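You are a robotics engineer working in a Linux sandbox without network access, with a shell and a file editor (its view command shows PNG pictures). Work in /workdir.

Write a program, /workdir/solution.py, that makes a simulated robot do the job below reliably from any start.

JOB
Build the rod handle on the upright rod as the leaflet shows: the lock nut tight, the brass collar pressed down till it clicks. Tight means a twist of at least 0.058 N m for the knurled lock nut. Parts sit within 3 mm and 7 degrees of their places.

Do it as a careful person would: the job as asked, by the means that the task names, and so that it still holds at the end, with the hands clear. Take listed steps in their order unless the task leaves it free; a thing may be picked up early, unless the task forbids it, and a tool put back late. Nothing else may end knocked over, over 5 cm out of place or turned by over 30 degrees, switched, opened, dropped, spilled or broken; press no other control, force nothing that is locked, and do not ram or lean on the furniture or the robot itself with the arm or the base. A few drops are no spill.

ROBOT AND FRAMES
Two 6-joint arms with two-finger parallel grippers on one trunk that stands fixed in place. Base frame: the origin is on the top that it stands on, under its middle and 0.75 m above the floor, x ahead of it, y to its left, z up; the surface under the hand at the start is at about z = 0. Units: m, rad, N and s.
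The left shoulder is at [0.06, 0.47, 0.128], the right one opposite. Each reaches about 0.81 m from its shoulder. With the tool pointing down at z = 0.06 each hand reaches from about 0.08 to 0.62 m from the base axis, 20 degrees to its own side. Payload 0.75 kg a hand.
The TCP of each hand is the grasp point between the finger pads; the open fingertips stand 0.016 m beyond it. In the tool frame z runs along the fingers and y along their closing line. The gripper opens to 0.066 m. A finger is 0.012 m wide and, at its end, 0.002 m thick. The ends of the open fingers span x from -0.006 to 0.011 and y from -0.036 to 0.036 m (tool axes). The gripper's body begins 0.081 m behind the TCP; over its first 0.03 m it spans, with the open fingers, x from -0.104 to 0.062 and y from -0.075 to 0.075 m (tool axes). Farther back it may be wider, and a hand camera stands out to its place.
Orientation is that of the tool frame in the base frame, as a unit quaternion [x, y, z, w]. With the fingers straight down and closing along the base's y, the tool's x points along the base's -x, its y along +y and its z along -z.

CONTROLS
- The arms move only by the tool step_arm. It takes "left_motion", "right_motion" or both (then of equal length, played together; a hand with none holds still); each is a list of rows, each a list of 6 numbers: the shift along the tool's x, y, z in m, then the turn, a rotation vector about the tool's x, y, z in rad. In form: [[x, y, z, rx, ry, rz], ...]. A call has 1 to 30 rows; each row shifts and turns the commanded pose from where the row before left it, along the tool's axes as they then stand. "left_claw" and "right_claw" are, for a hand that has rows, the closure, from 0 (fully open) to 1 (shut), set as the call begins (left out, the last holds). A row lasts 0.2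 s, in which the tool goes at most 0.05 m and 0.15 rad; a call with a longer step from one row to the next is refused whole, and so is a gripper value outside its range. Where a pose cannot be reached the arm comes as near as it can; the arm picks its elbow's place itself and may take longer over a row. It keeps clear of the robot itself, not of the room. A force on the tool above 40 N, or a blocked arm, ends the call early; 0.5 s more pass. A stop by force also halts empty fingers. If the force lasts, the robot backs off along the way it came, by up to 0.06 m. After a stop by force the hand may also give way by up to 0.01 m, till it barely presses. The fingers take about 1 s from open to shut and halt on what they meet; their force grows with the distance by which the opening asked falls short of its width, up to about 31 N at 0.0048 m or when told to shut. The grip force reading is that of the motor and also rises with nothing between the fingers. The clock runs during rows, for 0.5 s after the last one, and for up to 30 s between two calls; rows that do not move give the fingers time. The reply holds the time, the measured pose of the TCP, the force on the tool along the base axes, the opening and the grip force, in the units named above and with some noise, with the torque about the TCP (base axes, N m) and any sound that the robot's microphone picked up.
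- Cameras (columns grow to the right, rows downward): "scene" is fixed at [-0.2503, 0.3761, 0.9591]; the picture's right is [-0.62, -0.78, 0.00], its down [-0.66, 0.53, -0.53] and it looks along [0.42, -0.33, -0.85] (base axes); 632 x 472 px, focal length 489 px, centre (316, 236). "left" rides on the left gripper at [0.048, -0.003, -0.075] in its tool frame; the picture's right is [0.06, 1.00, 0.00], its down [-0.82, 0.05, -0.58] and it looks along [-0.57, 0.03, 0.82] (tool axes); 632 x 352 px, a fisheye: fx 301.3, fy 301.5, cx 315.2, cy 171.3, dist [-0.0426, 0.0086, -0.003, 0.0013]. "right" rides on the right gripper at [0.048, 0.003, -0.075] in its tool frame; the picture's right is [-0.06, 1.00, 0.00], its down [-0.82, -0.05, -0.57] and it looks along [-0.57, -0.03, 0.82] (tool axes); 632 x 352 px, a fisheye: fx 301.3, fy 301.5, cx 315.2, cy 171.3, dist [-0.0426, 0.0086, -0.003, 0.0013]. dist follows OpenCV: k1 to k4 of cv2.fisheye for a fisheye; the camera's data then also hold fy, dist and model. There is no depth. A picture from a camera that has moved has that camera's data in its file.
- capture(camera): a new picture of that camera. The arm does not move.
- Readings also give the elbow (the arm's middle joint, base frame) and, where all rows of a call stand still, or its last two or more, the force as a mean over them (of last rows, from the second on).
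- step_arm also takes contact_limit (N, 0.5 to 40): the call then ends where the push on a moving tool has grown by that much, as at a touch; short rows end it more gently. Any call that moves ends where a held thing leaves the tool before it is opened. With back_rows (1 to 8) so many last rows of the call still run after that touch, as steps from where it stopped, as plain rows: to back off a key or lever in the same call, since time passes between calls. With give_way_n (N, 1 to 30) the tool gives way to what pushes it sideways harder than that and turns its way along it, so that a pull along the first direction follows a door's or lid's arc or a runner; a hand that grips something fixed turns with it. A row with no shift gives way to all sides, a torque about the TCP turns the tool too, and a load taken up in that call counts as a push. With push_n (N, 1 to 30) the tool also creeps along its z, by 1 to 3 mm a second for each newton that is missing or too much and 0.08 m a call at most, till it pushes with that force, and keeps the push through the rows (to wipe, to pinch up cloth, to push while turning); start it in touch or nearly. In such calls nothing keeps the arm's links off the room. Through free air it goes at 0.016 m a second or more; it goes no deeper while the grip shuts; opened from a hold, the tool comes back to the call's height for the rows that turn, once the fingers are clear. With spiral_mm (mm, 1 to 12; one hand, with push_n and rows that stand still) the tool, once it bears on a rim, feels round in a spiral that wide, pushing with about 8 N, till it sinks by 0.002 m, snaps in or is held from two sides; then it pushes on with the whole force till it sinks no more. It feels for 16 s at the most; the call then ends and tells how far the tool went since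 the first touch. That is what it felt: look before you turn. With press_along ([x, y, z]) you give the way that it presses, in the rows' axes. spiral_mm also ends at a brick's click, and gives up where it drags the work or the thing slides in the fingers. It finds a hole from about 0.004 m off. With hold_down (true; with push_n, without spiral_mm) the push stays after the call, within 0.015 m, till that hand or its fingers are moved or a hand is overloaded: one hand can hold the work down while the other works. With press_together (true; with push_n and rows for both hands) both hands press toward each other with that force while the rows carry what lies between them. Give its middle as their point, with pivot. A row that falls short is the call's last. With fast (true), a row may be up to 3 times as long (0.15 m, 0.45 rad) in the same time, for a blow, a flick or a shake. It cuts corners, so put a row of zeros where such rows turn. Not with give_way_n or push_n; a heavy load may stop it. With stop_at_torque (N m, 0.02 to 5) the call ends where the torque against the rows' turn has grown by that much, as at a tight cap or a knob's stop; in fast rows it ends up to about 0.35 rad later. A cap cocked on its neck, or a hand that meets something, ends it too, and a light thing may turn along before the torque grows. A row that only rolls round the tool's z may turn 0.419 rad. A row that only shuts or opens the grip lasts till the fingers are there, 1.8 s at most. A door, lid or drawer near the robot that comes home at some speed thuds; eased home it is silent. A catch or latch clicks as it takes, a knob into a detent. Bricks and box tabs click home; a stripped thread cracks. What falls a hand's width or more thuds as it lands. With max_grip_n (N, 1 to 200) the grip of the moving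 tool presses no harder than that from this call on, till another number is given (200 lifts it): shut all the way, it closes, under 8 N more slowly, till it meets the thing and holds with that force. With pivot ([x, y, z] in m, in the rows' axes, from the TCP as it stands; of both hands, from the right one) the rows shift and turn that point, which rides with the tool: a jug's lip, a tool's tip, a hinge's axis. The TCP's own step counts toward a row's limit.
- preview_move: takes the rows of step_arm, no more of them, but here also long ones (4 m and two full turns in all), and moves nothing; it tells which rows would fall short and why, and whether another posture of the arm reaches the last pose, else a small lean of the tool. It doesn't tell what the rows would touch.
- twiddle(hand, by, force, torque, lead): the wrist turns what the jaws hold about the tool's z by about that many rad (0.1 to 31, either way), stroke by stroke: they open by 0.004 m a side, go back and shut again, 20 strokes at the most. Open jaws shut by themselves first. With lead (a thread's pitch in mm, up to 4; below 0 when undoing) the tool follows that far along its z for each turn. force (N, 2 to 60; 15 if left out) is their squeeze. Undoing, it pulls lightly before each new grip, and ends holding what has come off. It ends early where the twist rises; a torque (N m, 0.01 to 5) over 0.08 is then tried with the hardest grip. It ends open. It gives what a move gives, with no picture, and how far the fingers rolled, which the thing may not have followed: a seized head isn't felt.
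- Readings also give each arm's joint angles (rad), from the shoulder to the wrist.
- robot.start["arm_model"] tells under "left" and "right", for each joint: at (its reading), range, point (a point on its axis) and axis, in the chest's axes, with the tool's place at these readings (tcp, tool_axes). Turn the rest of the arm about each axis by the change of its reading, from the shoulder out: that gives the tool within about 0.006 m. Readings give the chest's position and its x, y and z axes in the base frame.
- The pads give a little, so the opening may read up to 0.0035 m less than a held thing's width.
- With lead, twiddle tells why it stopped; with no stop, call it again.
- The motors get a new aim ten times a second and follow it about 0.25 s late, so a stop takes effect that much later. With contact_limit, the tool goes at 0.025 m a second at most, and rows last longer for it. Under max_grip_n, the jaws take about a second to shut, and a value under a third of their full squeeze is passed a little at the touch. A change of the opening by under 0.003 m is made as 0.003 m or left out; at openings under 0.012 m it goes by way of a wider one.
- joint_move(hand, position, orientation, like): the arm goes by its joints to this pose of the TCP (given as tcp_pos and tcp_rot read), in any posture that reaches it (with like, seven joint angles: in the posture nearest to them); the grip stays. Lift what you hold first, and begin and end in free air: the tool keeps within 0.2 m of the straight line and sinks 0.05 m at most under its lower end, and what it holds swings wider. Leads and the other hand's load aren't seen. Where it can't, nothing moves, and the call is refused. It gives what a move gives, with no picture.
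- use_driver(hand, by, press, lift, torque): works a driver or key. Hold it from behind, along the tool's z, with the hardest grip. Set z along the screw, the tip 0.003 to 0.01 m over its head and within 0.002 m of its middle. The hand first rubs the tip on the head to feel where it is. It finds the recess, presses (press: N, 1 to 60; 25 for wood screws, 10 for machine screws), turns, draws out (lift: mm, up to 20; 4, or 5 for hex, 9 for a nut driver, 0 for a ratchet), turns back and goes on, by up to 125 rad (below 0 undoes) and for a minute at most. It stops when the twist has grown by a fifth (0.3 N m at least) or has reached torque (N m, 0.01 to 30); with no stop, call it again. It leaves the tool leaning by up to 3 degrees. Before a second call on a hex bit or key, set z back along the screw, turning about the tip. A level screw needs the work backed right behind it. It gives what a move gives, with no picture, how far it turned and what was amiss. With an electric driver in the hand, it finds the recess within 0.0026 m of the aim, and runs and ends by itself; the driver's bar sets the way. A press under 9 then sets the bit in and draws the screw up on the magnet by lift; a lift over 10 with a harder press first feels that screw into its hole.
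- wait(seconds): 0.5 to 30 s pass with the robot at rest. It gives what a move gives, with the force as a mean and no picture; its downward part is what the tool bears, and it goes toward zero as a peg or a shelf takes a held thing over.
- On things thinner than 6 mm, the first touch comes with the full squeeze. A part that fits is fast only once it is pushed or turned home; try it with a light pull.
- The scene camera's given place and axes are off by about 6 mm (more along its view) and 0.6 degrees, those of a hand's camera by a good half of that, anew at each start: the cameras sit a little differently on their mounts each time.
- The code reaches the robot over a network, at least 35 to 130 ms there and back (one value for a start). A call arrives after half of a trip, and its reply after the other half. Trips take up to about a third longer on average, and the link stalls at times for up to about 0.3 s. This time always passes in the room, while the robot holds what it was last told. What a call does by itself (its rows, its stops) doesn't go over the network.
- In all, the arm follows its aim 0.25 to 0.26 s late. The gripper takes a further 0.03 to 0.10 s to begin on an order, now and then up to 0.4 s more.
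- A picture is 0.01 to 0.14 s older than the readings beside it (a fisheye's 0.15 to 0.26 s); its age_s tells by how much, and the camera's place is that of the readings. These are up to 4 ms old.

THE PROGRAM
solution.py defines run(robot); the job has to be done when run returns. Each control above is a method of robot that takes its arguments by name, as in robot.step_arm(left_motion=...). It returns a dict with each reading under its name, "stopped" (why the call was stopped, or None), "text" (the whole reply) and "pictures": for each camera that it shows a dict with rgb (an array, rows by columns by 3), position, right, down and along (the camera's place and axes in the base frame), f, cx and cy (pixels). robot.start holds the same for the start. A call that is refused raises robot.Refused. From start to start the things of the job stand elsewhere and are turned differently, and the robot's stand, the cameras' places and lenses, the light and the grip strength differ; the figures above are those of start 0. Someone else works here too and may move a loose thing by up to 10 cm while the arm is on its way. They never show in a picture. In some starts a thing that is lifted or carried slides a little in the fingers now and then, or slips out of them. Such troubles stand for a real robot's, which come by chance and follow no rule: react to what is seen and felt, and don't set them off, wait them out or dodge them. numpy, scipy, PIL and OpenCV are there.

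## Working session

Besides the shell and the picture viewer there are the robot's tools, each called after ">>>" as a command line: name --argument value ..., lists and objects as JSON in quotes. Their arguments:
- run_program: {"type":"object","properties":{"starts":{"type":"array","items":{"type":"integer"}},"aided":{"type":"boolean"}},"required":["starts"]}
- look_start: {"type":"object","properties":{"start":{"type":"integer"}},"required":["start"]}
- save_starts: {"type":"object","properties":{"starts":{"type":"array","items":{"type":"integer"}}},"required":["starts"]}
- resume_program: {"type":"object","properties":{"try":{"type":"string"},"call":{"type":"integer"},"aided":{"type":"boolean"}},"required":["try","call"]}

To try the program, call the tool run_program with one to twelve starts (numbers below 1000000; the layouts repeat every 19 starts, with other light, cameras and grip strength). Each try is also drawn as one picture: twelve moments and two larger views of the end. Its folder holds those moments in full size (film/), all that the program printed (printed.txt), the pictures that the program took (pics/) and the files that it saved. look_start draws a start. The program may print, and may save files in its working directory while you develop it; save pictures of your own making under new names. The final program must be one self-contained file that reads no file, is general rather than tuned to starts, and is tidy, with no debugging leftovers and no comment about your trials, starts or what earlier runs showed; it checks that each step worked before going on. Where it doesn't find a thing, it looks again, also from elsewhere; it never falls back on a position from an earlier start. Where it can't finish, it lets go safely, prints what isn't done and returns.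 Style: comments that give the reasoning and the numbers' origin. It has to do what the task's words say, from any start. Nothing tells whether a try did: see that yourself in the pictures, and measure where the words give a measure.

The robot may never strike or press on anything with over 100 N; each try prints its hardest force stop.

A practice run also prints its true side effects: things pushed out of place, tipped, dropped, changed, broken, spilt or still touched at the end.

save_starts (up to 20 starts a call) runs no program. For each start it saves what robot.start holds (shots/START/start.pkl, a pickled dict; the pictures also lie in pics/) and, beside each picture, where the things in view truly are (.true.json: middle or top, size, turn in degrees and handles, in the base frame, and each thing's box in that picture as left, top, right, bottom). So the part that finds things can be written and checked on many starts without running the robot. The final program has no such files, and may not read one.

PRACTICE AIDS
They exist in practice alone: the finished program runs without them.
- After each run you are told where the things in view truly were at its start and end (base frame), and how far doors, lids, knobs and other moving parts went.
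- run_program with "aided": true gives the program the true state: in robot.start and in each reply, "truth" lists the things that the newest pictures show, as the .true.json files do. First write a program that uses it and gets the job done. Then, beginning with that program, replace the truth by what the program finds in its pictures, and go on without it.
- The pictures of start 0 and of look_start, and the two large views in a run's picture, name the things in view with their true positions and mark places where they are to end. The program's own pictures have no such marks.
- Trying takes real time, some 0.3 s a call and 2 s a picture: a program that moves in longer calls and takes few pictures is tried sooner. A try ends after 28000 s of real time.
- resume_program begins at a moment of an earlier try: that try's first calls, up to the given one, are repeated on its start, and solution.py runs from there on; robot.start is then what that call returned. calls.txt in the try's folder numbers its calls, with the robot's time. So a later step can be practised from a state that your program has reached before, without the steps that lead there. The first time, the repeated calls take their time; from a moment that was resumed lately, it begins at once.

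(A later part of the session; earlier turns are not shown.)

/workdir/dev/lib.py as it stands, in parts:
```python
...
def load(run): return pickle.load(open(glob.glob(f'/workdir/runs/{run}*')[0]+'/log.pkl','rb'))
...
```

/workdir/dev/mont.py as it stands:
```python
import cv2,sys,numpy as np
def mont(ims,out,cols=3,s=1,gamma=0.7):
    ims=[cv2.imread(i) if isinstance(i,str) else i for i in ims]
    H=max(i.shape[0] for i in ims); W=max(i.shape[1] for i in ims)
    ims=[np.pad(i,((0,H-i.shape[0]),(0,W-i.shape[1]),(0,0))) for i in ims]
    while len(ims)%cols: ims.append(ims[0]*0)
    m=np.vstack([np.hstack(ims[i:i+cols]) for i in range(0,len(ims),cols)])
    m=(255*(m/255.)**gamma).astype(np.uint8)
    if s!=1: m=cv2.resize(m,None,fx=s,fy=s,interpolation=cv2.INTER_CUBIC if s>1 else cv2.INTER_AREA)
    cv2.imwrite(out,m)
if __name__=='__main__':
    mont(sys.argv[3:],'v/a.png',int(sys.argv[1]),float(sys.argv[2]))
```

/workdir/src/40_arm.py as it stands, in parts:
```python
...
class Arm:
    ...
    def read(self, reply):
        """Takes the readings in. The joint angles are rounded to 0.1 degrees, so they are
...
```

>>> run_program --starts '[9,11,19,31]' --aided true

```text
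start 9: the program ran to its end; ended at 978 s after 775 calls; force stops 0; side effects: none; picture: runs/017_start9/film.png
truly, at the start (base frame, m): rubber butt ring middle [0.208, 0.194, 0.016], turned -106.0 degrees; pale cork ring middle [0.151, 0.155, 0.016], turned -173.0 degrees; pale cork ring middle [0.277, 0.255, 0.016], turned -11.0 degrees; dark cork ring middle [0.034, 0.162, 0.006], turned 71.0 degrees; pale cork ring middle [0.335, 0.115, 0.006], turned 176.0 degrees; dark cork ring middle [0.088, 0.233, 0.016], turned -105.0 degrees; reel seat middle [0.285, -0.074, 0.043], turned 75.0 degrees; sliding hood middle [0.205, -0.253, 0.017], turned 115.0 degrees; dark cork ring middle [0.279, 0.077, 0.016], turned 3.0 degrees; pale cork ring middle [0.03, 0.324, 0.006], turned 59.0 degrees; cork nose cone middle [0.275, -0.208, 0.02], turned 70.0 degrees; knurled lock nut middle [0.097, -0.215, 0.016], turned -88.0 degrees; brass collar middle [0.205, -0.144, 0.015], turned -143.0 degrees; leaflet middle [0.478, -0.275, 0.133], turned -94.0 degrees; paint box middle [0.449, -0.69, 0.008], turned -175.0 degrees; art brush middle [0.644, -0.682, 0.126], turned 108.0 degrees
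truly, at the end (base frame, m): rubber butt ring middle [0.183, 0.001, 0.042], turned -31.0 degrees; pale cork ring middle [0.183, 0.0, 0.067], turned 178.0 degrees; pale cork ring middle [0.183, 0.0, 0.092], turned 69.0 degrees; dark cork ring middle [0.183, 0.0, 0.184], turned -65.0 degrees; pale cork ring middle [0.183, 0.001, 0.054], turned -163.0 degrees; dark cork ring middle [0.183, 0.0, 0.105], turned 21.0 degrees; reel seat middle [0.183, 0.0, 0.144], turned 81.0 degrees; sliding hood middle [0.183, 0.0, 0.156], turned 36.0 degrees; dark cork ring middle [0.183, 0.0, 0.079], turned 29.0 degrees; pale cork ring middle [0.183, 0.0, 0.196], turned -143.0 degrees; cork nose cone middle [0.183, 0.0, 0.213], turned 70.0 degrees; knurled lock nut middle [0.183, 0.0, 0.169], turned 165.0 degrees; brass collar middle [0.183, 0.0, 0.229], turned 132.0 degrees; leaflet middle [0.478, -0.275, 0.133], turned -94.0 degrees; paint box middle [0.449, -0.69, 0.008], turned -175.0 degrees
pale the pale cork ring is no longer where it was

start 11: the program crashed; ended at 833 s after 671 calls; force stops 0; side effects: none; picture: runs/017_start11/film.png
truly, at the start (base frame, m): rubber butt ring middle [0.199, 0.245, 0.016], turned -173.0 degrees; pale cork ring middle [0.123, 0.168, 0.016], turned 163.0 degrees; pale cork ring middle [0.299, 0.225, 0.016], turned -135.0 degrees; dark cork ring middle [0.029, 0.115, 0.006], turned -170.0 degrees; pale cork ring middle [0.279, -0.065, 0.016], turned 159.0 degrees; dark cork ring middle [0.026, 0.235, 0.006], turned -108.0 degrees; reel seat middle [0.275, -0.176, 0.043], turned -172.0 degrees; sliding hood middle [0.021, -0.12, 0.007], turned 2.0 degrees; dark cork ring middle [0.294, 0.131, 0.016], turned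 44.0 degrees; pale cork ring middle [0.019, 0.316, 0.006], turned 76.0 degrees; cork nose cone middle [0.227, -0.135, 0.02], turned -173.0 degrees; knurled lock nut middle [0.144, -0.262, 0.016], turned -113.0 degrees; brass collar middle [0.203, -0.097, 0.015], turned -165.0 degrees; leaflet middle [0.499, -0.263, 0.133], turned -92.0 degrees; paint box middle [0.449, -0.69, 0.008], turned -175.0 degrees; art brush middle [0.644, -0.682, 0.126], turned 108.0 degrees
truly, at the end (base frame, m): rubber butt ring middle [0.183, 0.0, 0.042], turned -106.0 degrees; pale cork ring middle [0.183, 0.0, 0.092], turned -108.0 degrees; pale cork ring middle [0.183, 0.0, 0.067], turned -88.0 degrees; dark cork ring middle [0.183, 0.0, 0.183], turned 109.0 degrees; pale cork ring middle [0.183, 0.0, 0.054], turned -180.0 degrees; dark cork ring middle [0.183, 0.0, 0.105], turned 78.0 degrees; reel seat middle [0.183, 0.0, 0.144], turned 174.0 degrees; dark cork ring middle [0.183, 0.0, 0.079], turned 75.0 degrees; pale cork ring middle [0.019, 0.316, 0.006], turned 76.0 degrees; cork nose cone middle [0.227, -0.135, 0.02], turned -173.0 degrees; brass collar middle [0.203, -0.097, 0.015], turned -165.0 degrees; leaflet middle [0.499, -0.263, 0.133], turned -92.0 degrees; paint box middle [0.449, -0.69, 0.008], turned -175.0 degrees
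pale the pale cork ring is no longer where it was
Traceback (most recent call last):
  File "solution.py", line 1506, in run
    job.put_on(kind, foot)
    ~~~~~~~~~~^^^^^^^^^^^^
  File "solution.py", line 1428, in put_on
    arm = self.take(self.single_out(kind))
  File "solution.py", line 1293, in take
    raise Trouble(f'the {part.shape.name} is no longer where it was')
<run_path>.Trouble: the pale cork ring is no longer where it was

During handling of the above exception, another exception occurred:

Traceback (most recent call last):
  File "solution.py", line 1560, in run
    try: _run(REC)
         ~~~~^^^^^
  File "solution.py", line 1514, in run
    job.let_go(arm)
    ~~~~~~~~~~^^^^^
  File "solution.py", line 1416, in let_go
    arm.shift(UP * 0.04, 0.01)
    ~~~~~~~~~^^^^^^^^^^^^^^^^^
  File "solution.py", line 915, in shift
    self.glide((position + by, axes), step, **options)
    ~~~~~~~~~~^^^^^^^^^^^^^^^^^^^^^^^^^^^^^^^^^^^^^^^^
  File "solution.py", line 910, in glide
    raise Trouble('a straight move is out of reach')
<run_path>.Trouble: a straight move is out of reach

start 19: the program crashed; ended at 389 s after 302 calls; force stops 0; side effects: none; picture: runs/017_start19/film.png
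truly, at the start (base frame, m): rubber butt ring middle [0.204, 0.209, 0.016], turned -93.0 degrees; pale cork ring middle [0.196, 0.264, 0.016], turned -17.0 degrees; pale cork ring middle [0.265, 0.243, 0.016], turned -12.0 degrees; dark cork ring middle [0.077, 0.219, 0.016], turned 7.0 degrees; pale cork ring middle [0.308, -0.031, 0.014], turned -124.0 degrees; dark cork ring middle [0.023, 0.284, 0.006], turned 138.0 degrees; reel seat middle [0.334, -0.203, 0.021], turned -90.0 degrees; sliding hood middle [0.116, -0.209, 0.017], turned 39.0 degrees; dark cork ring middle [0.281, 0.124, 0.016], turned 39.0 degrees; pale cork ring middle [0.019, 0.198, 0.006], turned -40.0 degrees; cork nose cone middle [0.311, -0.093, 0.016], turned 156.0 degrees; knurled lock nut middle [0.057, -0.151, 0.012], turned 176.0 degrees; brass collar middle [0.035, -0.202, 0.005], turned 33.0 degrees; rod stand middle [0.183, 0.0, 0.125], turned -90.0 degrees; rod work board middle [0.183, 0.0, 0.008], turned -90.0 degrees; leaflet middle [0.461, -0.266, 0.133], turned -86.0 degrees
truly, at the end (base frame, m): rubber butt ring middle [0.183, 0.0, 0.042], turned -24.0 degrees; pale cork ring middle [0.183, 0.0, 0.054], turned 60.0 degrees; pale cork ring middle [0.183, 0.0, 0.092], turned 44.0 degrees; dark cork ring middle [0.077, 0.219, 0.016], turned 7.0 degrees; pale cork ring middle [0.308, -0.032, 0.014], turned -119.0 degrees; dark cork ring middle [0.023, 0.284, 0.006], turned 138.0 degrees; reel seat middle [0.334, -0.203, 0.021], turned -90.0 degrees; sliding hood middle [0.116, -0.209, 0.017], turned 39.0 degrees; dark cork ring middle [0.183, 0.0, 0.08], turned 70.0 degrees; pale cork ring middle [0.183, 0.0, 0.067], turned 150.0 degrees; cork nose cone middle [0.312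, -0.094, 0.016], turned 159.0 degrees; knurled lock nut middle [0.057, -0.151, 0.012], turned 176.0 degrees; brass collar middle [0.035, -0.202, 0.005], turned 33.0 degrees; leaflet middle [0.461, -0.266, 0.133], turned -86.0 degrees; rod work board middle [0.183, 0.0, 0.008], turned -90.0 degrees; rod stand middle [0.183, 0.0, 0.125], turned -90.0 degrees
dark the fingers did not close on the dark cork ring
Traceback (most recent call last):
  File "solution.py", line 1506, in run
    job.put_on(kind, foot)
    ~~~~~~~~~~^^^^^^^^^^^^
  File "solution.py", line 1428, in put_on
    arm = self.take(self.single_out(kind))
  File "solution.py", line 1299, in take
    raise Trouble(f'the fingers did not close on the {part.shape.name}')
<run_path>.Trouble: the fingers did not close on the dark cork ring

During handling of the above exception, another exception occurred:

Traceback (most recent call last):
  File "solution.py", line 1560, in run
    try: _run(REC)
         ~~~~^^^^^
  File "solution.py", line 1514, in run
    job.let_go(arm)
    ~~~~~~~~~~^^^^^
  File "solution.py", line 1416, in let_go
    arm.shift(UP * 0.04, 0.01)
    ~~~~~~~~~^^^^^^^^^^^^^^^^^
  File "solution.py", line 915, in shift
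    self.glide((position + by, axes), step, **options)
    ~~~~~~~~~~^^^^^^^^^^^^^^^^^^^^^^^^^^^^^^^^^^^^^^^^
  File "solution.py", line 910, in glide
    raise Trouble('a straight move is out of reach')
<run_path>.Trouble: a straight move is out of reach

start 31: the program ran to its end; ended at 599 s after 517 calls; force stops 3, the hardest at 44 N; side effects: rod seat is still touched; picture: runs/017_start31/film.png
truly, at the start (base frame, m): rubber butt ring middle [0.148, 0.217, 0.016], turned -75.0 degrees; pale cork ring middle [0.029, 0.103, 0.006], turned 129.0 degrees; pale cork ring middle [0.271, 0.182, 0.016], turned 84.0 degrees; dark cork ring middle [0.098, 0.332, 0.016], turned -33.0 degrees; pale cork ring middle [0.33, 0.359, 0.006], turned 158.0 degrees; dark cork ring middle [0.018, 0.324, 0.006], turned -150.0 degrees; reel seat middle [0.368, -0.016, 0.012], turned 69.0 degrees; sliding hood middle [0.018, -0.128, 0.007], turned 89.0 degrees; dark cork ring middle [0.31, 0.272, 0.013], turned -163.0 degrees; pale cork ring middle [0.141, 0.27, 0.016], turned -23.0 degrees; cork nose cone middle [0.311, 0.089, 0.017], turned -162.0 degrees; knurled lock nut middle [0.157, -0.113, 0.016], turned 17.0 degrees; brass collar middle [0.143, -0.211, 0.015], turned -112.0 degrees; paint box middle [0.449, -0.64, 0.008], turned -175.0 degrees; art brush middle [0.634, -0.638, 0.126], turned 140.0 degrees; art brush middle [0.644, -0.632, 0.126], turned 108.0 degrees
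truly, at the end (base frame, m): rubber butt ring middle [0.164, 0.033, 0.042], turned -39.0 degrees; pale cork ring middle [0.029, 0.103, 0.006], turned 129.0 degrees; pale cork ring middle [0.164, 0.033, 0.054], turned 122.0 degrees; dark cork ring middle [0.094, 0.329, 0.016], turned -33.0 degrees; pale cork ring middle [0.192, 0.135, 0.016], turned 148.0 degrees; dark cork ring middle [0.164, 0.033, 0.08], turned 98.0 degrees; reel seat middle [0.181, 0.052, 0.299], turned -88.0 degrees; sliding hood middle [0.018, -0.128, 0.007], turned 89.0 degrees; dark cork ring middle [0.204, 0.057, 0.032], turned 144.0 degrees; pale cork ring middle [0.164, 0.033, 0.067], turned 62.0 degrees; cork nose cone middle [0.309, 0.087, 0.016], turned -158.0 degrees; knurled lock nut middle [0.153, -0.115, 0.016], turned 17.0 degrees; brass collar middle [0.139, -0.213, 0.015], turned -112.0 degrees; rod stand middle [0.165, 0.033, 0.125], turned -90.0 degrees; rod work board middle [0.179, 0.048, 0.008], turned -90.0 degrees
pale the arm stopped: stopped in row 1 (left hand): the force on the tool passed its limit at 40 N (the readings are from after the stop); the commanded pose is now the measured one
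dark the dark cork ring is no longer where it was
dark the arm stopped: stopped in row 8 (left hand): the force on the tool passed its limit at 44 N (the readings are from after the stop); the commanded pose is now the measured one
pale the pale cork ring is no longer where it was
pale the arm stopped: stopped in row 6 (left hand): the force on the tool passed its limit at 40 N (the readings are from after the stop); the commanded pose is now the measured one
seat the reel seat does not go on
```

```bash
cd /workdir; tail -1 runs/017_start9/debug.txt | cut -c1-100; grep  "STACK\|SINGLED\|stroke\|press\|>>\|MOVED\|TROUBLE" runs/017_start9/debug.txt | cut -c1-180; grep -A12 "stroke 6" runs/017_start9/debug.txt | cut -c1-150; grep "on rod" runs/017_start9/debug.txt | tr -d ' ' | cut -c20-200
```

```text
[771 971s 2076r] STACK 0.0018087838533354106 [('collar', array([  0.,   0., 229.]), 0, [0.224, 0.233
[65 97s 145r]    SINGLED rubber [ 25.4 194.2  17.1] tilt 0.0 score 1.71 err [0.4 0.2 1.1] true tilt 0 yaw -106.0
[102 139s 209r] STACK 0.0007610547713445687 [('rubber', array([ 0.,  0., 42.]), 0, [0.036, 0.048])]
[108 146s 219r]    SINGLED pale [152.6 114.7   7.1] tilt 0.0 score 1.58 err [ 0.6 -0.3  1.1] true tilt 0 yaw 176.0
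[111 151s 225r] TROUBLE Traceback (most recent call last):
[131 182s 261r]    SINGLED pale [170.6  41.6   5.8] tilt 0.0 score 1.77 err [ 0.6  0.6 -0.2] true tilt 0 yaw 177.0
[167 222s 326r] STACK 0.0001334580368298477 [('pale', array([ 0.,  0., 54.]), 0, [0.048, 0.061])]
[173 230s 337r]    SINGLED pale [-31.9 154.9  17.1] tilt 0.0 score 1.78 err [ 0.1 -0.1  1.1] true tilt 0 yaw -173.0
[210 272s 409r] STACK 5.976066693663684e-05 [('pale', array([ 0.,  0., 67.]), 0, [0.061, 0.073])]
[216 280s 421r]    SINGLED dark [96.  76.9 15.6] tilt 0.0 score 1.82 err [ 0.  -0.1 -0.4] true tilt 0 yaw 3.0
[250 319s 493r] STACK 2.3640199581870247e-05 [('dark', array([ 0.,  0., 80.]), 0, [0.073, 0.086])]
[256 327s 504r]    SINGLED pale [ 93.9 255.   15.5] tilt 0.0 score 1.69 err [-0.1  0.  -0.5] true tilt 0 yaw -11.0
[294 367s 579r] STACK 0.0009687708910647991 [('pale', array([ 0.,  0., 92.]), 0, [0.086, 0.099])]
[300 374s 591r]    SINGLED dark [-95.2 232.8  16.1] tilt 0.0 score 1.79 err [-0.2 -0.2  0.1] true tilt 0 yaw -105.0
[333 414s 660r] STACK 0.0004313488847775965 [('dark', array([  0.,   0., 105.]), 0, [0.099, 0.111])]
[339 420s 671r]    SINGLED seat [103.2 -71.8  41.7] tilt 0.0 score 1.18 err [ 1.2  2.2 -1.3] true tilt 0 yaw 75.0
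[374 459s 746r] STACK 0.0010414140121925153 [('seat', array([  0.,   0., 144.]), 0, [0.111, 0.177])]
[381 472s 763r]    SINGLED hood [  22.1 -253.    17.6] tilt 0.0 score 1.65 err [ 0.1 -0.   0.6] true tilt 0 yaw 115.0
[421 512s 832r] STACK -0.00040610390101333826 [('hood', array([  0.,   0., 156.]), 0, [0.149, 0.163])]
[427 520s 844r]    SINGLED nut [ -86.2 -215.    15.9] tilt 0.0 score 1.66 err [-0.2  0.  -0.1] true tilt 0 yaw -89.0
[470 562s 937r] STACK 0.0045230141958585435 [('nut', array([  0.,   0., 173.]), 0, [0.167, 0.178])]
[499 605s 1076r] stroke 0 2.99739586650526 None 0.0266 [-0.0002  0.0019  0.1826] [0.29, 0.1, 0.03] [ 0.0023 -0.0055  0.1307]
[509 623s 1151r] stroke 1 2.994736698617593 None 0.0273 [-0.0009  0.0003  0.1826] [-0.38, -0.02, 0.01] [ 0.0023 -0.0055  0.1307]
[515 636s 1209r] stroke 2 2.9868122677435887 None 0.0273 [-0.0009  0.0003  0.1837] [0.03, 0.11, 0.03] [ 0.0023 -0.0055  0.1307]
[527 655s 1280r] stroke 3 2.9901349327055375 None 0.0266 [-0.0004 -0.0001  0.1831] [-0.15, -0.11, 0.03] [ 0.0023 -0.0055  0.1307]
[538 673s 1368r] stroke 4 3.000707015571394 None 0.0268 [-0.0007  0.0006  0.1857] [0.33, -0.07, 0.04] [ 0.0023 -0.0055  0.1307]
[549 690s 1458r] stroke 5 2.989563328975009 None 0.0266 [-0.0011  0.0003  0.1827] [-0.46, 0.03, 0.02] [ 0.0023 -0.0055  0.1307]
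[561 706s 1525r]    >> step_arm ['stopped in row 8 (left hand): the torque grew by the amount asked; the commanded pose is now the measured one']
[561 706s 1525r] stroke 6 1.4483216587089882 stopped in row 8 (left hand): the torque grew by the amount asked; the commanded pose is now the measured one 0.0268 [ 0.0005 -0.0004  
[586 746s 1622r]    SINGLED dark [-148.7  162.9    8.1] tilt 0.0 score 1.75 err [0.3 0.9 2.1] true tilt 0 yaw 71.0
[627 795s 1711r] STACK 0.0005360013306967282 [('dark', array([  0.,   0., 184.]), 0, [0.177, 0.19])]
[634 812s 1732r]    SINGLED pale [-153.8  324.7    6.2] tilt 0.0 score 1.71 err [-0.8  0.7  0.2] true tilt 0 yaw 59.0
[667 850s 1820r] STACK 0.0008736291785476635 [('pale', array([  0.,   0., 196.]), 0, [0.19, 0.203])]
[674 865s 1838r]    SINGLED cone [  92.  -207.9   21.9] tilt 0.0 score 1.43 err [0.  0.1 1.9] true tilt 0 yaw 70.0
[713 907s 1909r] STACK 0.0031561511586257196 [('cone', array([  0.,   0., 213.]), 0, [0.203, 0.223])]
[720 918s 1925r]    SINGLED collar [  21.9 -144.2   14.2] tilt 4.7 score 1.65 err [-0.1 -0.2 -0.8] true tilt 0 yaw -143.0
[753 956s 1999r] press [-0.      0.0005  0.2286] [2.6, -1.1, 6.7] 
[754 957s 2003r] press [0.0001 0.0004 0.2272] [2.6, -2.2, 8.4] 
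[755 958s 2008r] press [-0.      0.0005  0.2263] [2.1, -0.7, 9.4] 
[756 958s 2012r] press [0.     0.0008 0.224 ] [2.3, -0.1, 6.6] 
[757 959s 2017r] press [-0.0001  0.0014  0.2227] [4.7, -0.6, 11.9] 
[758 960s 2023r] press [-0.0003  0.0021  0.2229] [5.4, -0.8, 12.6] 
[759 961s 2028r] press [-0.0004  0.0024  0.223 ] [4.8, -0.7, 12.4] 
[760 962s 2032r] press [-0.0002  0.0035  0.2231] [5.7, -0.6, 14.5] 
[761 962s 2038r] press [-0.0002  0.0037  0.2232] [4.9, -2.0, 13.7] 
[762 963s 2042r] press [-0.0003  0.0045  0.2231] [6.9, 0.0, 17.9] 
[763 964s 2046r] press [-0.0004  0.0048  0.2231] [6.0, -2.3, 17.4] 
[764 965s 2050r] press [-0.0006  0.0057  0.2232] [6.3, -0.4, 17.8] 
[766 966s 2061r]    MOVED rod stand [0.183 0.002 0.126] -90.0 1
[771 971s 2076r]    MOVED rod stand [0.183 0.    0.125] -90.0 0
[771 971s 2076r] STACK 0.0018087838533354106 [('collar', array([  0.,   0., 229.]), 0, [0.224, 0.233])]
[561 706s 1525r] stroke 6 1.4483216587089882 stopped in row 8 (left hand): the torque grew by the amount asked; the commanded pose is now the measured
[562 706s 1529r]     0.917903261950753 0.9009651349824684 0.0267 [0.18, -0.07, 0.19]
[563 707s 1534r]     0.8868714072839233 0.8609651349824684 0.0267 [-0.42, 0.05, 0.16]
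[564 708s 1539r]     0.8450429970552005 0.8209651349824684 0.0267 [-0.4, 0.01, 0.2]
[565 709s 1543r]     0.8012238095271185 0.7809651349824683 0.0269 [-0.37, -0.01, 0.13]
[566 710s 1548r]     0.7608892841146725 0.7409651349824683 0.0269 [0.32, -0.05, 0.18]
[567 710s 1552r]     0.723957802561299 0.7009651349824683 0.0271 [-0.24, -0.15, 0.2]
[568 711s 1557r]     0.6810942625233058 0.6609651349824682 0.0271 [0.39, 0.15, 0.15]
[569 712s 1562r]     0.6355929782434956 0.6209651349824682 0.0272 [0.19, 0.16, 0.11]
[570 713s 1566r]     0.6060390752998297 0.5809651349824682 0.0273 [0.14, 0.0, 0.19]
[571 714s 1569r]     0.5643920416988822 0.5409651349824681 0.0273 [0.1, -0.03, 0.25]
[579 730s 1601r]    plan dark [-0.1492  0.1623  0.0073] ('left', np.float64(-2.5), array([ 0.69,  0.14, -0.71]), array([ 2.1,  0.4,  2. , -0.6,  1.3, 
[582 736s 1609r]    look left matches 50 corr [ 0.  -0.3  0.6] [-0.   -0.07 -0.05]
(-11.6,0.27),(-11.1,0.27),(-6.9,0.23),(0.8,0.72),(0.8,0.74),(0.9,0.73),(2.1,0.29),(11.5,0.31),(11.7,0.31),(15.3,0.11),(15.7,0.12),(19.9,0.03),(24.0,0.0),(27.5,0.06)]
(-12.3,0.29),(-11.9,0.29),(-6.5,0.2),(0.1,0.78),(0.1,0.79),(0.2,0.77),(5.3,0.16),(12.0,0.41),(12.4,0.43),(12.5,0.42),(16.0,0.12),(20.5,0.05),(24.0,0.1),(27.5,0.08)]
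(-12.5,0.38),(-11.9,0.38),(-6.2,0.15),(0.1,0.67),(0.2,0.66),(0.2,0.66),(4.3,0.17),(11.8,0.42),(12.1,0.45),(12.2,0.44),(17.0,0.1),(22.5,0.1),(22.7,0.11),(26.9,0.09)]
(-11.6,0.38),(-11.4,0.39),(-4.3,0.18),(0.0,0.57),(0.1,0.56),(0.3,0.55),(4.4,0.17),(11.8,0.34),(12.1,0.35),(12.4,0.35),(16.4,0.09),(21.0,0.0),(24.0,0.0),(27.4,0.1)]
(-11.6,0.38),(-10.4,0.38),(0.1,0.68),(0.4,0.68),(0.7,0.69),(1.0,0.7),(1.2,0.68),(11.9,0.34),(12.7,0.33),(13.7,0.32),(15.4,0.25),(20.0,0.15),(24.9,0.12),(27.0,0.1)]
(-10.9,0.41),(-10.5,0.4),(-10.3,0.41),(0.3,0.6),(0.4,0.6),(0.6,0.59),(0.7,0.56),(9.9,0.11),(13.0,0.25),(13.4,0.25),(16.9,0.12),(19.5,0.08),(22.8,0.07),(29.0,0.06)]
(-13.7,0.31),(-8.0,0.26),(-3.8,0.34),(0.4,0.57),(0.6,0.58),(1.0,0.62),(4.1,0.32),(5.2,0.34),(12.2,0.28),(15.2,0.29),(16.3,0.3),(22.0,0.25),(24.6,0.22),(26.5,0.24)]
(-13.9,0.31),(-8.3,0.17),(-7.3,0.19),(-0.6,0.58),(-0.4,0.6),(-0.2,0.59),(6.1,0.22),(7.0,0.21),(13.4,0.34),(13.9,0.3),(17.5,0.12),(21.6,0.17),(22.2,0.15),(27.2,0.16)]
(-12.3,0.29),(-11.4,0.26),(-5.3,0.26),(-0.9,0.28),(0.1,0.25),(4.5,0.65),(4.6,0.64),(10.9,0.22),(11.4,0.21),(15.8,0.35),(15.9,0.35),(22.0,0.14),(22.2,0.13),(28.0,0.08)]
[(-11.5,0.3),(-10.7,0.25),(-8.6,0.28),(0.3,0.73),(0.4,0.74),(0.5,0.74),(2.1,0.37),(12.5,0.34),(12.8,0.35),(13.0,0.35),(15.8,0.21),(19.2,0.14),(22.8,0.05),(28.2,0.08)]
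[(-11.7,0.42),(-11.5,0.43),(-8.8,0.24),(0.8,0.71),(0.9,0.72),(1.0,0.71),(3.3,0.24),(8.6,0.15),(13.1,0.41),(13.3,0.38),(15.6,0.16),(21.0,0.07),(24.3,0.06),(28.5,0.08)]
[(-11.5,0.29),(-11.0,0.29),(-6.8,0.24),(1.1,0.39),(1.6,0.42),(2.1,0.45),(3.2,0.47),(8.8,0.33),(9.1,0.32),(12.2,0.11),(18.7,0.11),(21.0,0.1),(24.8,0.05),(27.8,0.13)]
[(-10.3,0.23),(-10.2,0.23),(-6.1,0.24),(-1.2,0.39),(1.8,0.52),(1.9,0.5),(6.3,0.2),(7.2,0.21),(11.7,0.18),(15.6,0.15),(16.0,0.14),(21.0,0.0),(24.7,0.09),(28.0,0.07)]
```

View /workdir/runs/017_start9/film.png

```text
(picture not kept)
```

```bash
cd /workdir && cat > dev/tr.sh <<'E'
# lines before each trouble
grep "^\[" /workdir/runs/$1*/debug.txt | grep -B${2:-8} "TROUBLE" | sed 's/np.float64//g; s/array//g; s/  */ /g' | cut -c1-190
E
sh dev/tr.sh 017_start11 7; echo; sh dev/tr.sh 017_start19 11; echo;  sh dev/tr.sh 017_start31 8 | head -30
```

```text
[661 818s 1705r] >> step_arm ['left hand out of reach, approached as far as the arm can: row 4 (row 4: joint 5 at its end (1 is at the shoulder); short by 0.024 m and 0.07 rad)']
[662 819s 1706r] >> step_arm ['left hand out of reach, approached as far as the arm can: row 1 (row 1: joint 5 at its end (1 is at the shoulder); short by 0.038 m and 0.122 rad)']
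[663 820s 1707r] >> step_arm ['left hand out of reach, approached as far as the arm can: row 1 (row 1: joint 5 at its end (1 is at the shoulder); short by 0.042 m and 0.122 rad)']
[664 821s 1708r] >> step_arm ['left hand out of reach, approached as far as the arm can: row 1 (row 1: joint 5 at its end (1 is at the shoulder); short by 0.037 m and 0.122 rad)']
[668 830s 1717r] >> step_arm ['left hand out of reach, approached as far as the arm can: row 3 (row 3: joint 4 at its end (1 is at the shoulder); short by 0.011 m and 0.052 rad)']
[668 830s 1717r] settle False [-358.8 -65. 604.3]
[670 832s 1720r] look left matches 0 corr [0. 0. 0.] [0. 0. 0.]
[670 832s 1720r] TROUBLE Traceback (most recent call last):

[289 375s 585r] settle False [ -55. -123.5 14.5]
[291 376s 588r] look left matches 108 corr [-0.3 0. 0. ] [ 0.01 -0.01 0.01]
[292 377s 590r] >> step_arm ["left hand out of reach, approached as far as the arm can: row 1 (row 1: the arm would meet the robot's body; short by 0.008 m and 0.017 rad)"]
[293 378s 590r] >> step_arm ["left hand out of reach, approached as far as the arm can: row 1 (row 1: the arm would meet the robot's body; short by 0.034 m and 0.087 rad)"]
[294 379s 591r] >> step_arm ["left hand out of reach, approached as far as the arm can: row 1 (row 1: the arm would meet the robot's body; short by 0.036 m and 0.087 rad)"]
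[295 379s 592r] >> step_arm ["left hand out of reach, approached as far as the arm can: row 1 (row 1: the arm would meet the robot's body; short by 0.037 m and 0.087 rad)"]
[296 380s 592r] >> step_arm ["left hand out of reach, approached as far as the arm can: row 1 (row 1: the arm would meet the robot's body; short by 0.037 m and 0.087 rad)"]
[297 381s 593r] >> step_arm ["left hand out of reach, approached as far as the arm can: row 1 (row 1: the arm would meet the robot's body; short by 0.039 m and 0.087 rad)"]
[298 382s 594r] >> step_arm ["left hand out of reach, approached as far as the arm can: row 1 (row 1: the arm would meet the robot's body; short by 0.039 m and 0.087 rad)"]
[299 382s 595r] >> step_arm ["left hand out of reach, approached as far as the arm can: row 1 (row 1: the arm would meet the robot's body; short by 0.041 m and 0.087 rad)"]
[300 384s 596r] settle False [-210. -167.6 -34.4]
[301 386s 597r] TROUBLE Traceback (most recent call last):

[155 188s 303r] stock [('pale', 1.65), ('dark', 1.67)] 11
[155 188s 303r] SINGLED pale [-42.8 221.4 16. ] tilt 0.0 score 1.65 err [ 0.2 -0.6 -0. ] true tilt 0 yaw -24.0
[155 188s 303r] plan pale [-0.0428 0.2214 0.016 ] ('left', (-2.0), ([-0.68, 0.19, -0.71]), ([0.8, 0.3, 2.2, 0.4, 1.4, 0.3]))
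[158 192s 308r] look left matches 87 corr [ 0.4 -0. 0.8] [-0.15 0.08 -0.04]
[159 194s 309r] settle True [0.2 0.2 2.2]
[161 195s 311r] look left matches 77 corr [ 0.6 -0.3 0.9] [-0.2 0.07 -0.1 ]
[170 202s 331r] settle False [-0.3 0.1 1.3]
[171 203s 334r] >> step_arm ['stops so far: 1, the hardest at 40 N', 'stopped in row 1 (left hand): the force on the tool passed its limit at 40 N (the readings are from after the stop); the
[171 203s 334r] TROUBLE Traceback (most recent call last):
--
[230 274s 445r] >> step_arm ['stops so far: 1, the hardest at 40 N']
[231 275s 446r] >> step_arm ['stops so far: 1, the hardest at 40 N']
[232 275s 447r] >> step_arm ['stops so far: 1, the hardest at 40 N']
[233 276s 448r] >> step_arm ['stops so far: 1, the hardest at 40 N']
[234 277s 448r] >> step_arm ['stops so far: 1, the hardest at 40 N']
[234 277s 448r] settle False [ 1.1 -0.2 -8. ]
[235 278s 449r] >> wait ['stops so far: 1, the hardest at 40 N']
[236 278s 451r] look left matches 31 corr [-0.3 -0.3 -0.2] [-0.02 0.07 -0.14]
[236 278s 451r] TROUBLE Traceback (most recent call last):
[237 281s 453r] >> step_arm ['stops so far: 1, the hardest at 40 N']
[238 282s 454r] >> step_arm ['stops so far: 1, the hardest at 40 N']
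[238 282s 454r] plan dark [-0.1651 0.2746 0.0065] ('left', (-1.9), ([ 0.06, 0.7 , -0.71]), ([1.7, 0.2, 2.3, 0.1, 1.4, 0. ]))
[238 282s 455r] plan dark [-0.0852 0.2818 0.0166] ('left', (-6.3), ([-0.07, 0.7 , -0.71]), ([ 1.4, 0.2, 2.3, -0.1, 1.4, -0.1]))
[238 282s 455r] plan dark [0.127 0.223 0.0133] ('left', (-2.9), ([ 0.14, -0.36, -0.92]), ([ 0.5, -0. , 2.4, 0.6, 0.5, 2.7]))
[239 284s 459r] >> step_arm ['stops so far: 2, the hardest at 44 N', 'stopped in row 8 (left hand): the force on the tool passed its limit at 44 N (the readings are from after the stop); the
[239 284s 459r] TROUBLE Traceback (most recent call last):
--
[296 350s 575r] stock [('pale', 1.84)] 9
[296 350s 575r] MOVED rod stand [0.165 0.032 0.125] -90.0 0
[296 350s 575r] SINGLED pale [-153.5 54.3 4.6] tilt 0.0 score 1.84 err [-17.5 -16.7 -1.4] true tilt 0 yaw 129.0
```

```bash
cd /workdir && cat > dev/seg.sh <<'E'
# run, from, to
grep "^\[" /workdir/runs/$1*/debug.txt | grep -v "N'\]$" | awk -v a=$2 -v b=$3 '{n=substr($1,2)+0; if(n>=a&&n<=b)print}' | sed 's/np.float64//g; s/array//g; s/  */ /g; s/ [0-9]*s [0-9]*r\]/]/; s/hand out of reach, approached as far as the arm can//' | cut -c1-${4:-170}
E
cat > dev/mv.py <<'E'
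exec(open('/workdir/dev/lib.py').read())
L=load(sys.argv[1]); a,b=int(sys.argv[2]),int(sys.argv[3])
for e in L:
    if a<=e['n']<=b and e['call']=='step_arm':
        h='left' if 'left_motion' in e['kw'] else 'right'; r=e['r']
        print(e['n'],h[0],len(e['kw'][h+'_motion']),r[h+'_tcp_pos'],np.delete(r[h+'_joint angles'],2).round(2),r[h+'_ft_force'],r[h+'_opening'])
E
sh dev/seg.sh 017_start11 630 652; python3 dev/mv.py 017_start11 636 650; sh dev/seg.sh 017_start19 272 284;  python3 dev/mv.py 017_start19 276 286; python3 dev/mv.py 017_start31 159 172; sh dev/seg.sh 017_start31 217 226; python3 dev/mv.py 017_start31 222 234
```

```text
[630] look left matches 186 corr [ 0.1 -0.1 -0.1] [-0.03 0.02 -0.02]
[630] measure moved 0.1 lean 45 op 28.3 dark [ 9.6 29.7 275.2] tilt 2.3 score 0.77 err [0.6 0.7 0.2] true tilt 2 yaw 113.0
[633] look left matches 178 corr [ 0. -0. -0.1] [-0.01 0.03 -0.02]
[633] measure moved 0.0 lean 45 op 28.3 dark [ 7.2 23. 256.5] tilt 0.5 score 0.78 err [0.2 1. 0.5] true tilt 0 yaw 113.0
[634] foot [ 0.1 -1.1 245.5] [-4.9, 12.1, -5.5]
[635] foot [ 1.2 0.5 239.2] [2.8, -2.6, 5.8]
[636] foot [ 0.6 -0.2 243.9] [-1.6, -0.6, -7.0]
[636] settle True [ 0.6 -0.2 1.9]
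[637] foot [ 1.1 -0.8 244.7] [4.0, -9.6, 0.5]
[638] foot [ -1.5 -0.1 241.3] [1.5, -0.9, 5.4]
[639] foot [ -1.1 0.8 236.6] [6.2, -13.3, 3.7]
[640] foot [ 0.1 0.7 233. ] [0.7, -2.1, 5.7]
[641] foot [ -0.2 0.7 227.6] [2.7, -2.5, 5.8]
[642] foot [ -0.3 0.5 222.4] [1.4, -3.7, 5.0]
[644] look left matches 173 corr [0. 0.1 0. ] [0.02 0.01 0.01]
[644] measure moved 0.2 lean 46 op 28.3 dark [ -0.1 0.7 228.2] tilt 0.8 score 0.71 err [-0.1 0.7 0.2] true tilt 1 yaw 113.0
[645] foot [ -0.6 -0.8 177.1] [5.0, 0.2, 11.0]
[649] look left matches 218 corr [0.7 0.1 0. ] [-0.02 -0. -0.07]
[649] on rod [(-12.1, 0.31), (-11.1, 0.3), (-9.5, 0.22), (-0.1, 0.73), (-0.1, 0.71), (0.0, 0.73), (1.7, 0.34), (11.9, 0.36), (12.1, 0.36), (12.5, 0.35), (17.3, 0.15), (18
[649] STACK -9.95801239060401e-05 [('dark', ([ 0., 0., 183.]), 0, [0.177, 0.19])]
[649] plan pale [-0.1641 0.3155 0.007 ] ('left', (-1.9), ([ 0.03, 0.71, -0.71]), ([1.7, 0.3, 2.3, 0. , 1.4, 0. ]))
636 l 1 [0.1857, 0.0071, 0.2537] [1.09 0.06 1.6  0.64 1.02 2.02] [-1.6, -0.6, -7.0] 0.0283
637 l 1 [0.1861, 0.0066, 0.2544] [1.09 0.06 1.6  0.65 1.01 2.01] [4.0, -9.6, 0.5] 0.0283
638 l 1 [0.1836, 0.0073, 0.251] [1.09 0.06 1.61 0.65 1.01 2.01] [1.5, -0.9, 5.4] 0.0283
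639 l 1 [0.1839, 0.0082, 0.2464] [1.09 0.06 1.63 0.66 1.   2.  ] [6.2, -13.3, 3.7] 0.0283
640 l 1 [0.1849, 0.0081, 0.2428] [1.09 0.06 1.64 0.67 0.98 1.98] [0.7, -2.1, 5.7] 0.0283
641 l 1 [0.1845, 0.0081, 0.2374] [1.09 0.06 1.66 0.67 0.97 1.98] [2.7, -2.5, 5.8] 0.0283
642 l 1 [0.1845, 0.0078, 0.2323] [1.09 0.07 1.66 0.68 0.97 1.97] [1.4, -3.7, 5.0] 0.0283
645 l 6 [0.1832, 0.0063, 0.1874] [1.09 0.1  1.77 0.76 0.87 1.83] [5.0, 0.2, 11.0] 0.028
646 l 5 [0.182, 0.006, 0.1852] [1.09 0.11 1.77 0.76 0.87 1.83] [-0.2, 2.1, 2.8] 0.044
647 l 5 [0.1981, 0.0488, 0.1929] [0.99 0.02 1.86 0.79 0.94 1.75] [6.1, -10.9, -0.5] 0.044
650 l 30 [0.0918, 0.2698, 0.1306] [ 2.08 -0.26  2.41 -0.68  1.5  -0.01] [-0.8, -1.4, 5.5] 0.0658
[274] look left matches 23 corr [-0.1 -0.6 -0. ] [-0.04 0.01 -0.07]
[275] >> step_arm ["left : row 6 (row 6: the arm would meet the robot's body; short by 0.003 m and 0.052 rad)"]
[277] look left matches 46 corr [-0.2 -0. 0.1] [-0.04 -0.04 0.01]
[277] stock [('dark', 1.8), ('dark', 1.87)] 8
[277] SINGLED dark [-159.5 283.9 5.5] tilt 0.0 score 1.80 err [ 0.5 -0.1 -0.5] true tilt 0 yaw 138.0
[277] plan dark [-0.1595 0.2839 0.0055] ('left', (-3.3), ([ 0.09, 0.7 , -0.71]), ([1.7, 0.3, 2.1, 0. , 1.4, 0. ]))
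[278] >> step_arm ["left : row 1 (row 1: the arm would meet the robot's body; short by 0.007 m and 0.035 rad)"]
[280] look left matches 44 corr [0.2 0.1 0.1] [-0.03 -0.01 0. ]
[284] >> step_arm ["left : row 1 (row 1: the arm would meet the robot's body; short by 0.004 m and 0.035 rad)"]
278 l 8 [0.0348, 0.3209, 0.0574] [ 2.19  0.01  2.42 -0.34  1.43 -0.27] [-4.8, -5.9, -2.7] 0.0437
281 l 12 [-0.164, 0.3309, 0.1522] [2.33 0.38 1.72 0.4  2.13 0.43] [8.5, 10.3, -0.6] 0.0437
282 l 5 [-0.1566, 0.1864, 0.0554] [2.13 0.67 1.38 0.17 1.92 0.24] [7.9, 13.3, 2.3] 0.0437
283 l 3 [-0.0463, 0.1475, 0.0334] [ 1.97  0.83  1.31 -0.16  2.09  0.21] [6.8, 16.7, 2.9] 0.0437
284 l 4 [-0.0412, 0.1499, 0.0381] [ 1.96  0.84  1.31 -0.16  2.13  0.23] [-1.3, 8.9, 4.2] 0.0437
285 l 3 [-0.0413, 0.1499, 0.0383] [ 1.96  0.84  1.31 -0.16  2.14  0.23] [-2.1, 8.7, 4.7] 0.0437
286 l 3 [-0.0414, 0.1499, 0.0383] [ 1.96  0.84  1.3  -0.16  2.14  0.23] [-2.3, 7.5, 4.7] 0.0437
159 l 5 [0.1494, 0.2697, 0.045] [0.8  0.23 2.17 0.39 1.47 0.32] [1.2, -2.9, 6.1] 0.0437
162 l 4 [0.1491, 0.2696, 0.0262] [0.8  0.29 2.18 0.39 1.41 0.3 ] [2.9, -1.9, 6.2] 0.0437
163 l 1 [0.1489, 0.2696, 0.0261] [0.8  0.29 2.18 0.39 1.41 0.3 ] [5.8, -4.1, 12.8] 0.0437
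164 l 1 [0.1489, 0.2696, 0.0261] [0.8  0.29 2.18 0.39 1.41 0.3 ] [3.1, 0.8, 15.1] 0.0437
165 l 1 [0.1489, 0.2696, 0.026] [0.8  0.29 2.18 0.39 1.41 0.3 ] [5.8, 0.2, 16.3] 0.0437
166 l 1 [0.1488, 0.2696, 0.026] [0.8  0.29 2.18 0.39 1.41 0.3 ] [9.9, -4.0, 19.9] 0.0437
167 l 1 [0.1488, 0.2696, 0.026] [0.8  0.28 2.18 0.39 1.41 0.3 ] [7.3, -2.3, 23.7] 0.0437
168 l 1 [0.1488, 0.2696, 0.026] [0.8  0.28 2.18 0.39 1.41 0.3 ] [2.4, 1.8, 24.8] 0.0437
169 l 1 [0.1488, 0.2696, 0.026] [0.81 0.28 2.18 0.39 1.41 0.3 ] [8.2, -1.0, 29.1] 0.0435
170 l 1 [0.1488, 0.2696, 0.026] [0.81 0.28 2.18 0.39 1.41 0.3 ] [6.3, -2.2, 31.2] 0.0435
171 l 5 [0.149, 0.2692, 0.0263] [0.81 0.28 2.18 0.39 1.4  0.3 ] [-0.8, 1.7, 0.0] 0.0336
172 l 5 [0.1491, 0.2694, 0.0264] [0.81 0.28 2.18 0.39 1.41 0.3 ] [-0.9, 1.3, 0.1] 0.0476
[219] look left matches 14 corr [ 0.2 -0.4 -0.1] [-0.03 -0. 0.01]
[222] look left matches 20 corr [ 0.1 -0.3 0.2] [-0.04 -0.01 -0.02]
[222] stock [('dark', 1.84)] 10
[222] SINGLED dark [-165.1 274.6 6.5] tilt 0.0 score 1.84 err [-0.1 0.6 0.5] true tilt 0 yaw -150.0
[222] plan dark [-0.1651 0.2746 0.0065] ('left', (-1.9), ([ 0.06, 0.7 , -0.71]), ([1.7, 0.2, 2.3, 0.1, 1.4, 0. ]))
[225] look left matches 74 corr [ 0.4 -0. -0.1] [-0.05 0.08 -0.07]
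223 l 9 [-0.0742, 0.2976, 0.127] [2.02 0.21 1.95 0.25 1.91 0.12] [5.3, 12.4, -0.9] 0.0439
226 l 23 [-0.0155, 0.2733, 0.0321] [1.76 0.32 2.1  0.19 1.52 0.08] [-2.4, -3.7, 6.4] 0.0439
227 l 2 [0.0219, 0.2955, 0.0279] [1.73 0.32 2.17 0.05 1.52 0.03] [-1.2, -5.5, -0.2] 0.0439
228 l 1 [0.0296, 0.3088, 0.0269] [1.72 0.32 2.22 0.04 1.52 0.03] [-1.6, -8.8, 0.5] 0.0439
229 l 1 [0.028, 0.3154, 0.0243] [1.71 0.32 2.24 0.05 1.51 0.03] [-2.7, -11.6, -4.4] 0.0439
230 l 1 [0.0262, 0.32, 0.022] [1.71 0.3  2.26 0.06 1.49 0.03] [-0.6, -13.6, -6.2] 0.0439
231 l 1 [0.0212, 0.3187, 0.0214] [1.72 0.29 2.26 0.08 1.47 0.02] [-1.3, -12.2, -7.6] 0.0439
232 l 1 [0.0199, 0.3184, 0.0229] [1.73 0.28 2.26 0.08 1.47 0.01] [-0.8, -10.3, -7.8] 0.0439
233 l 1 [0.0196, 0.3179, 0.0245] [1.73 0.27 2.26 0.08 1.47 0.01] [-0.4, -13.3, -6.2] 0.0439
234 l 1 [0.0192, 0.3181, 0.0247] [1.73 0.27 2.27 0.08 1.47 0.01] [-0.9, -11.9, -7.7] 0.0439
```

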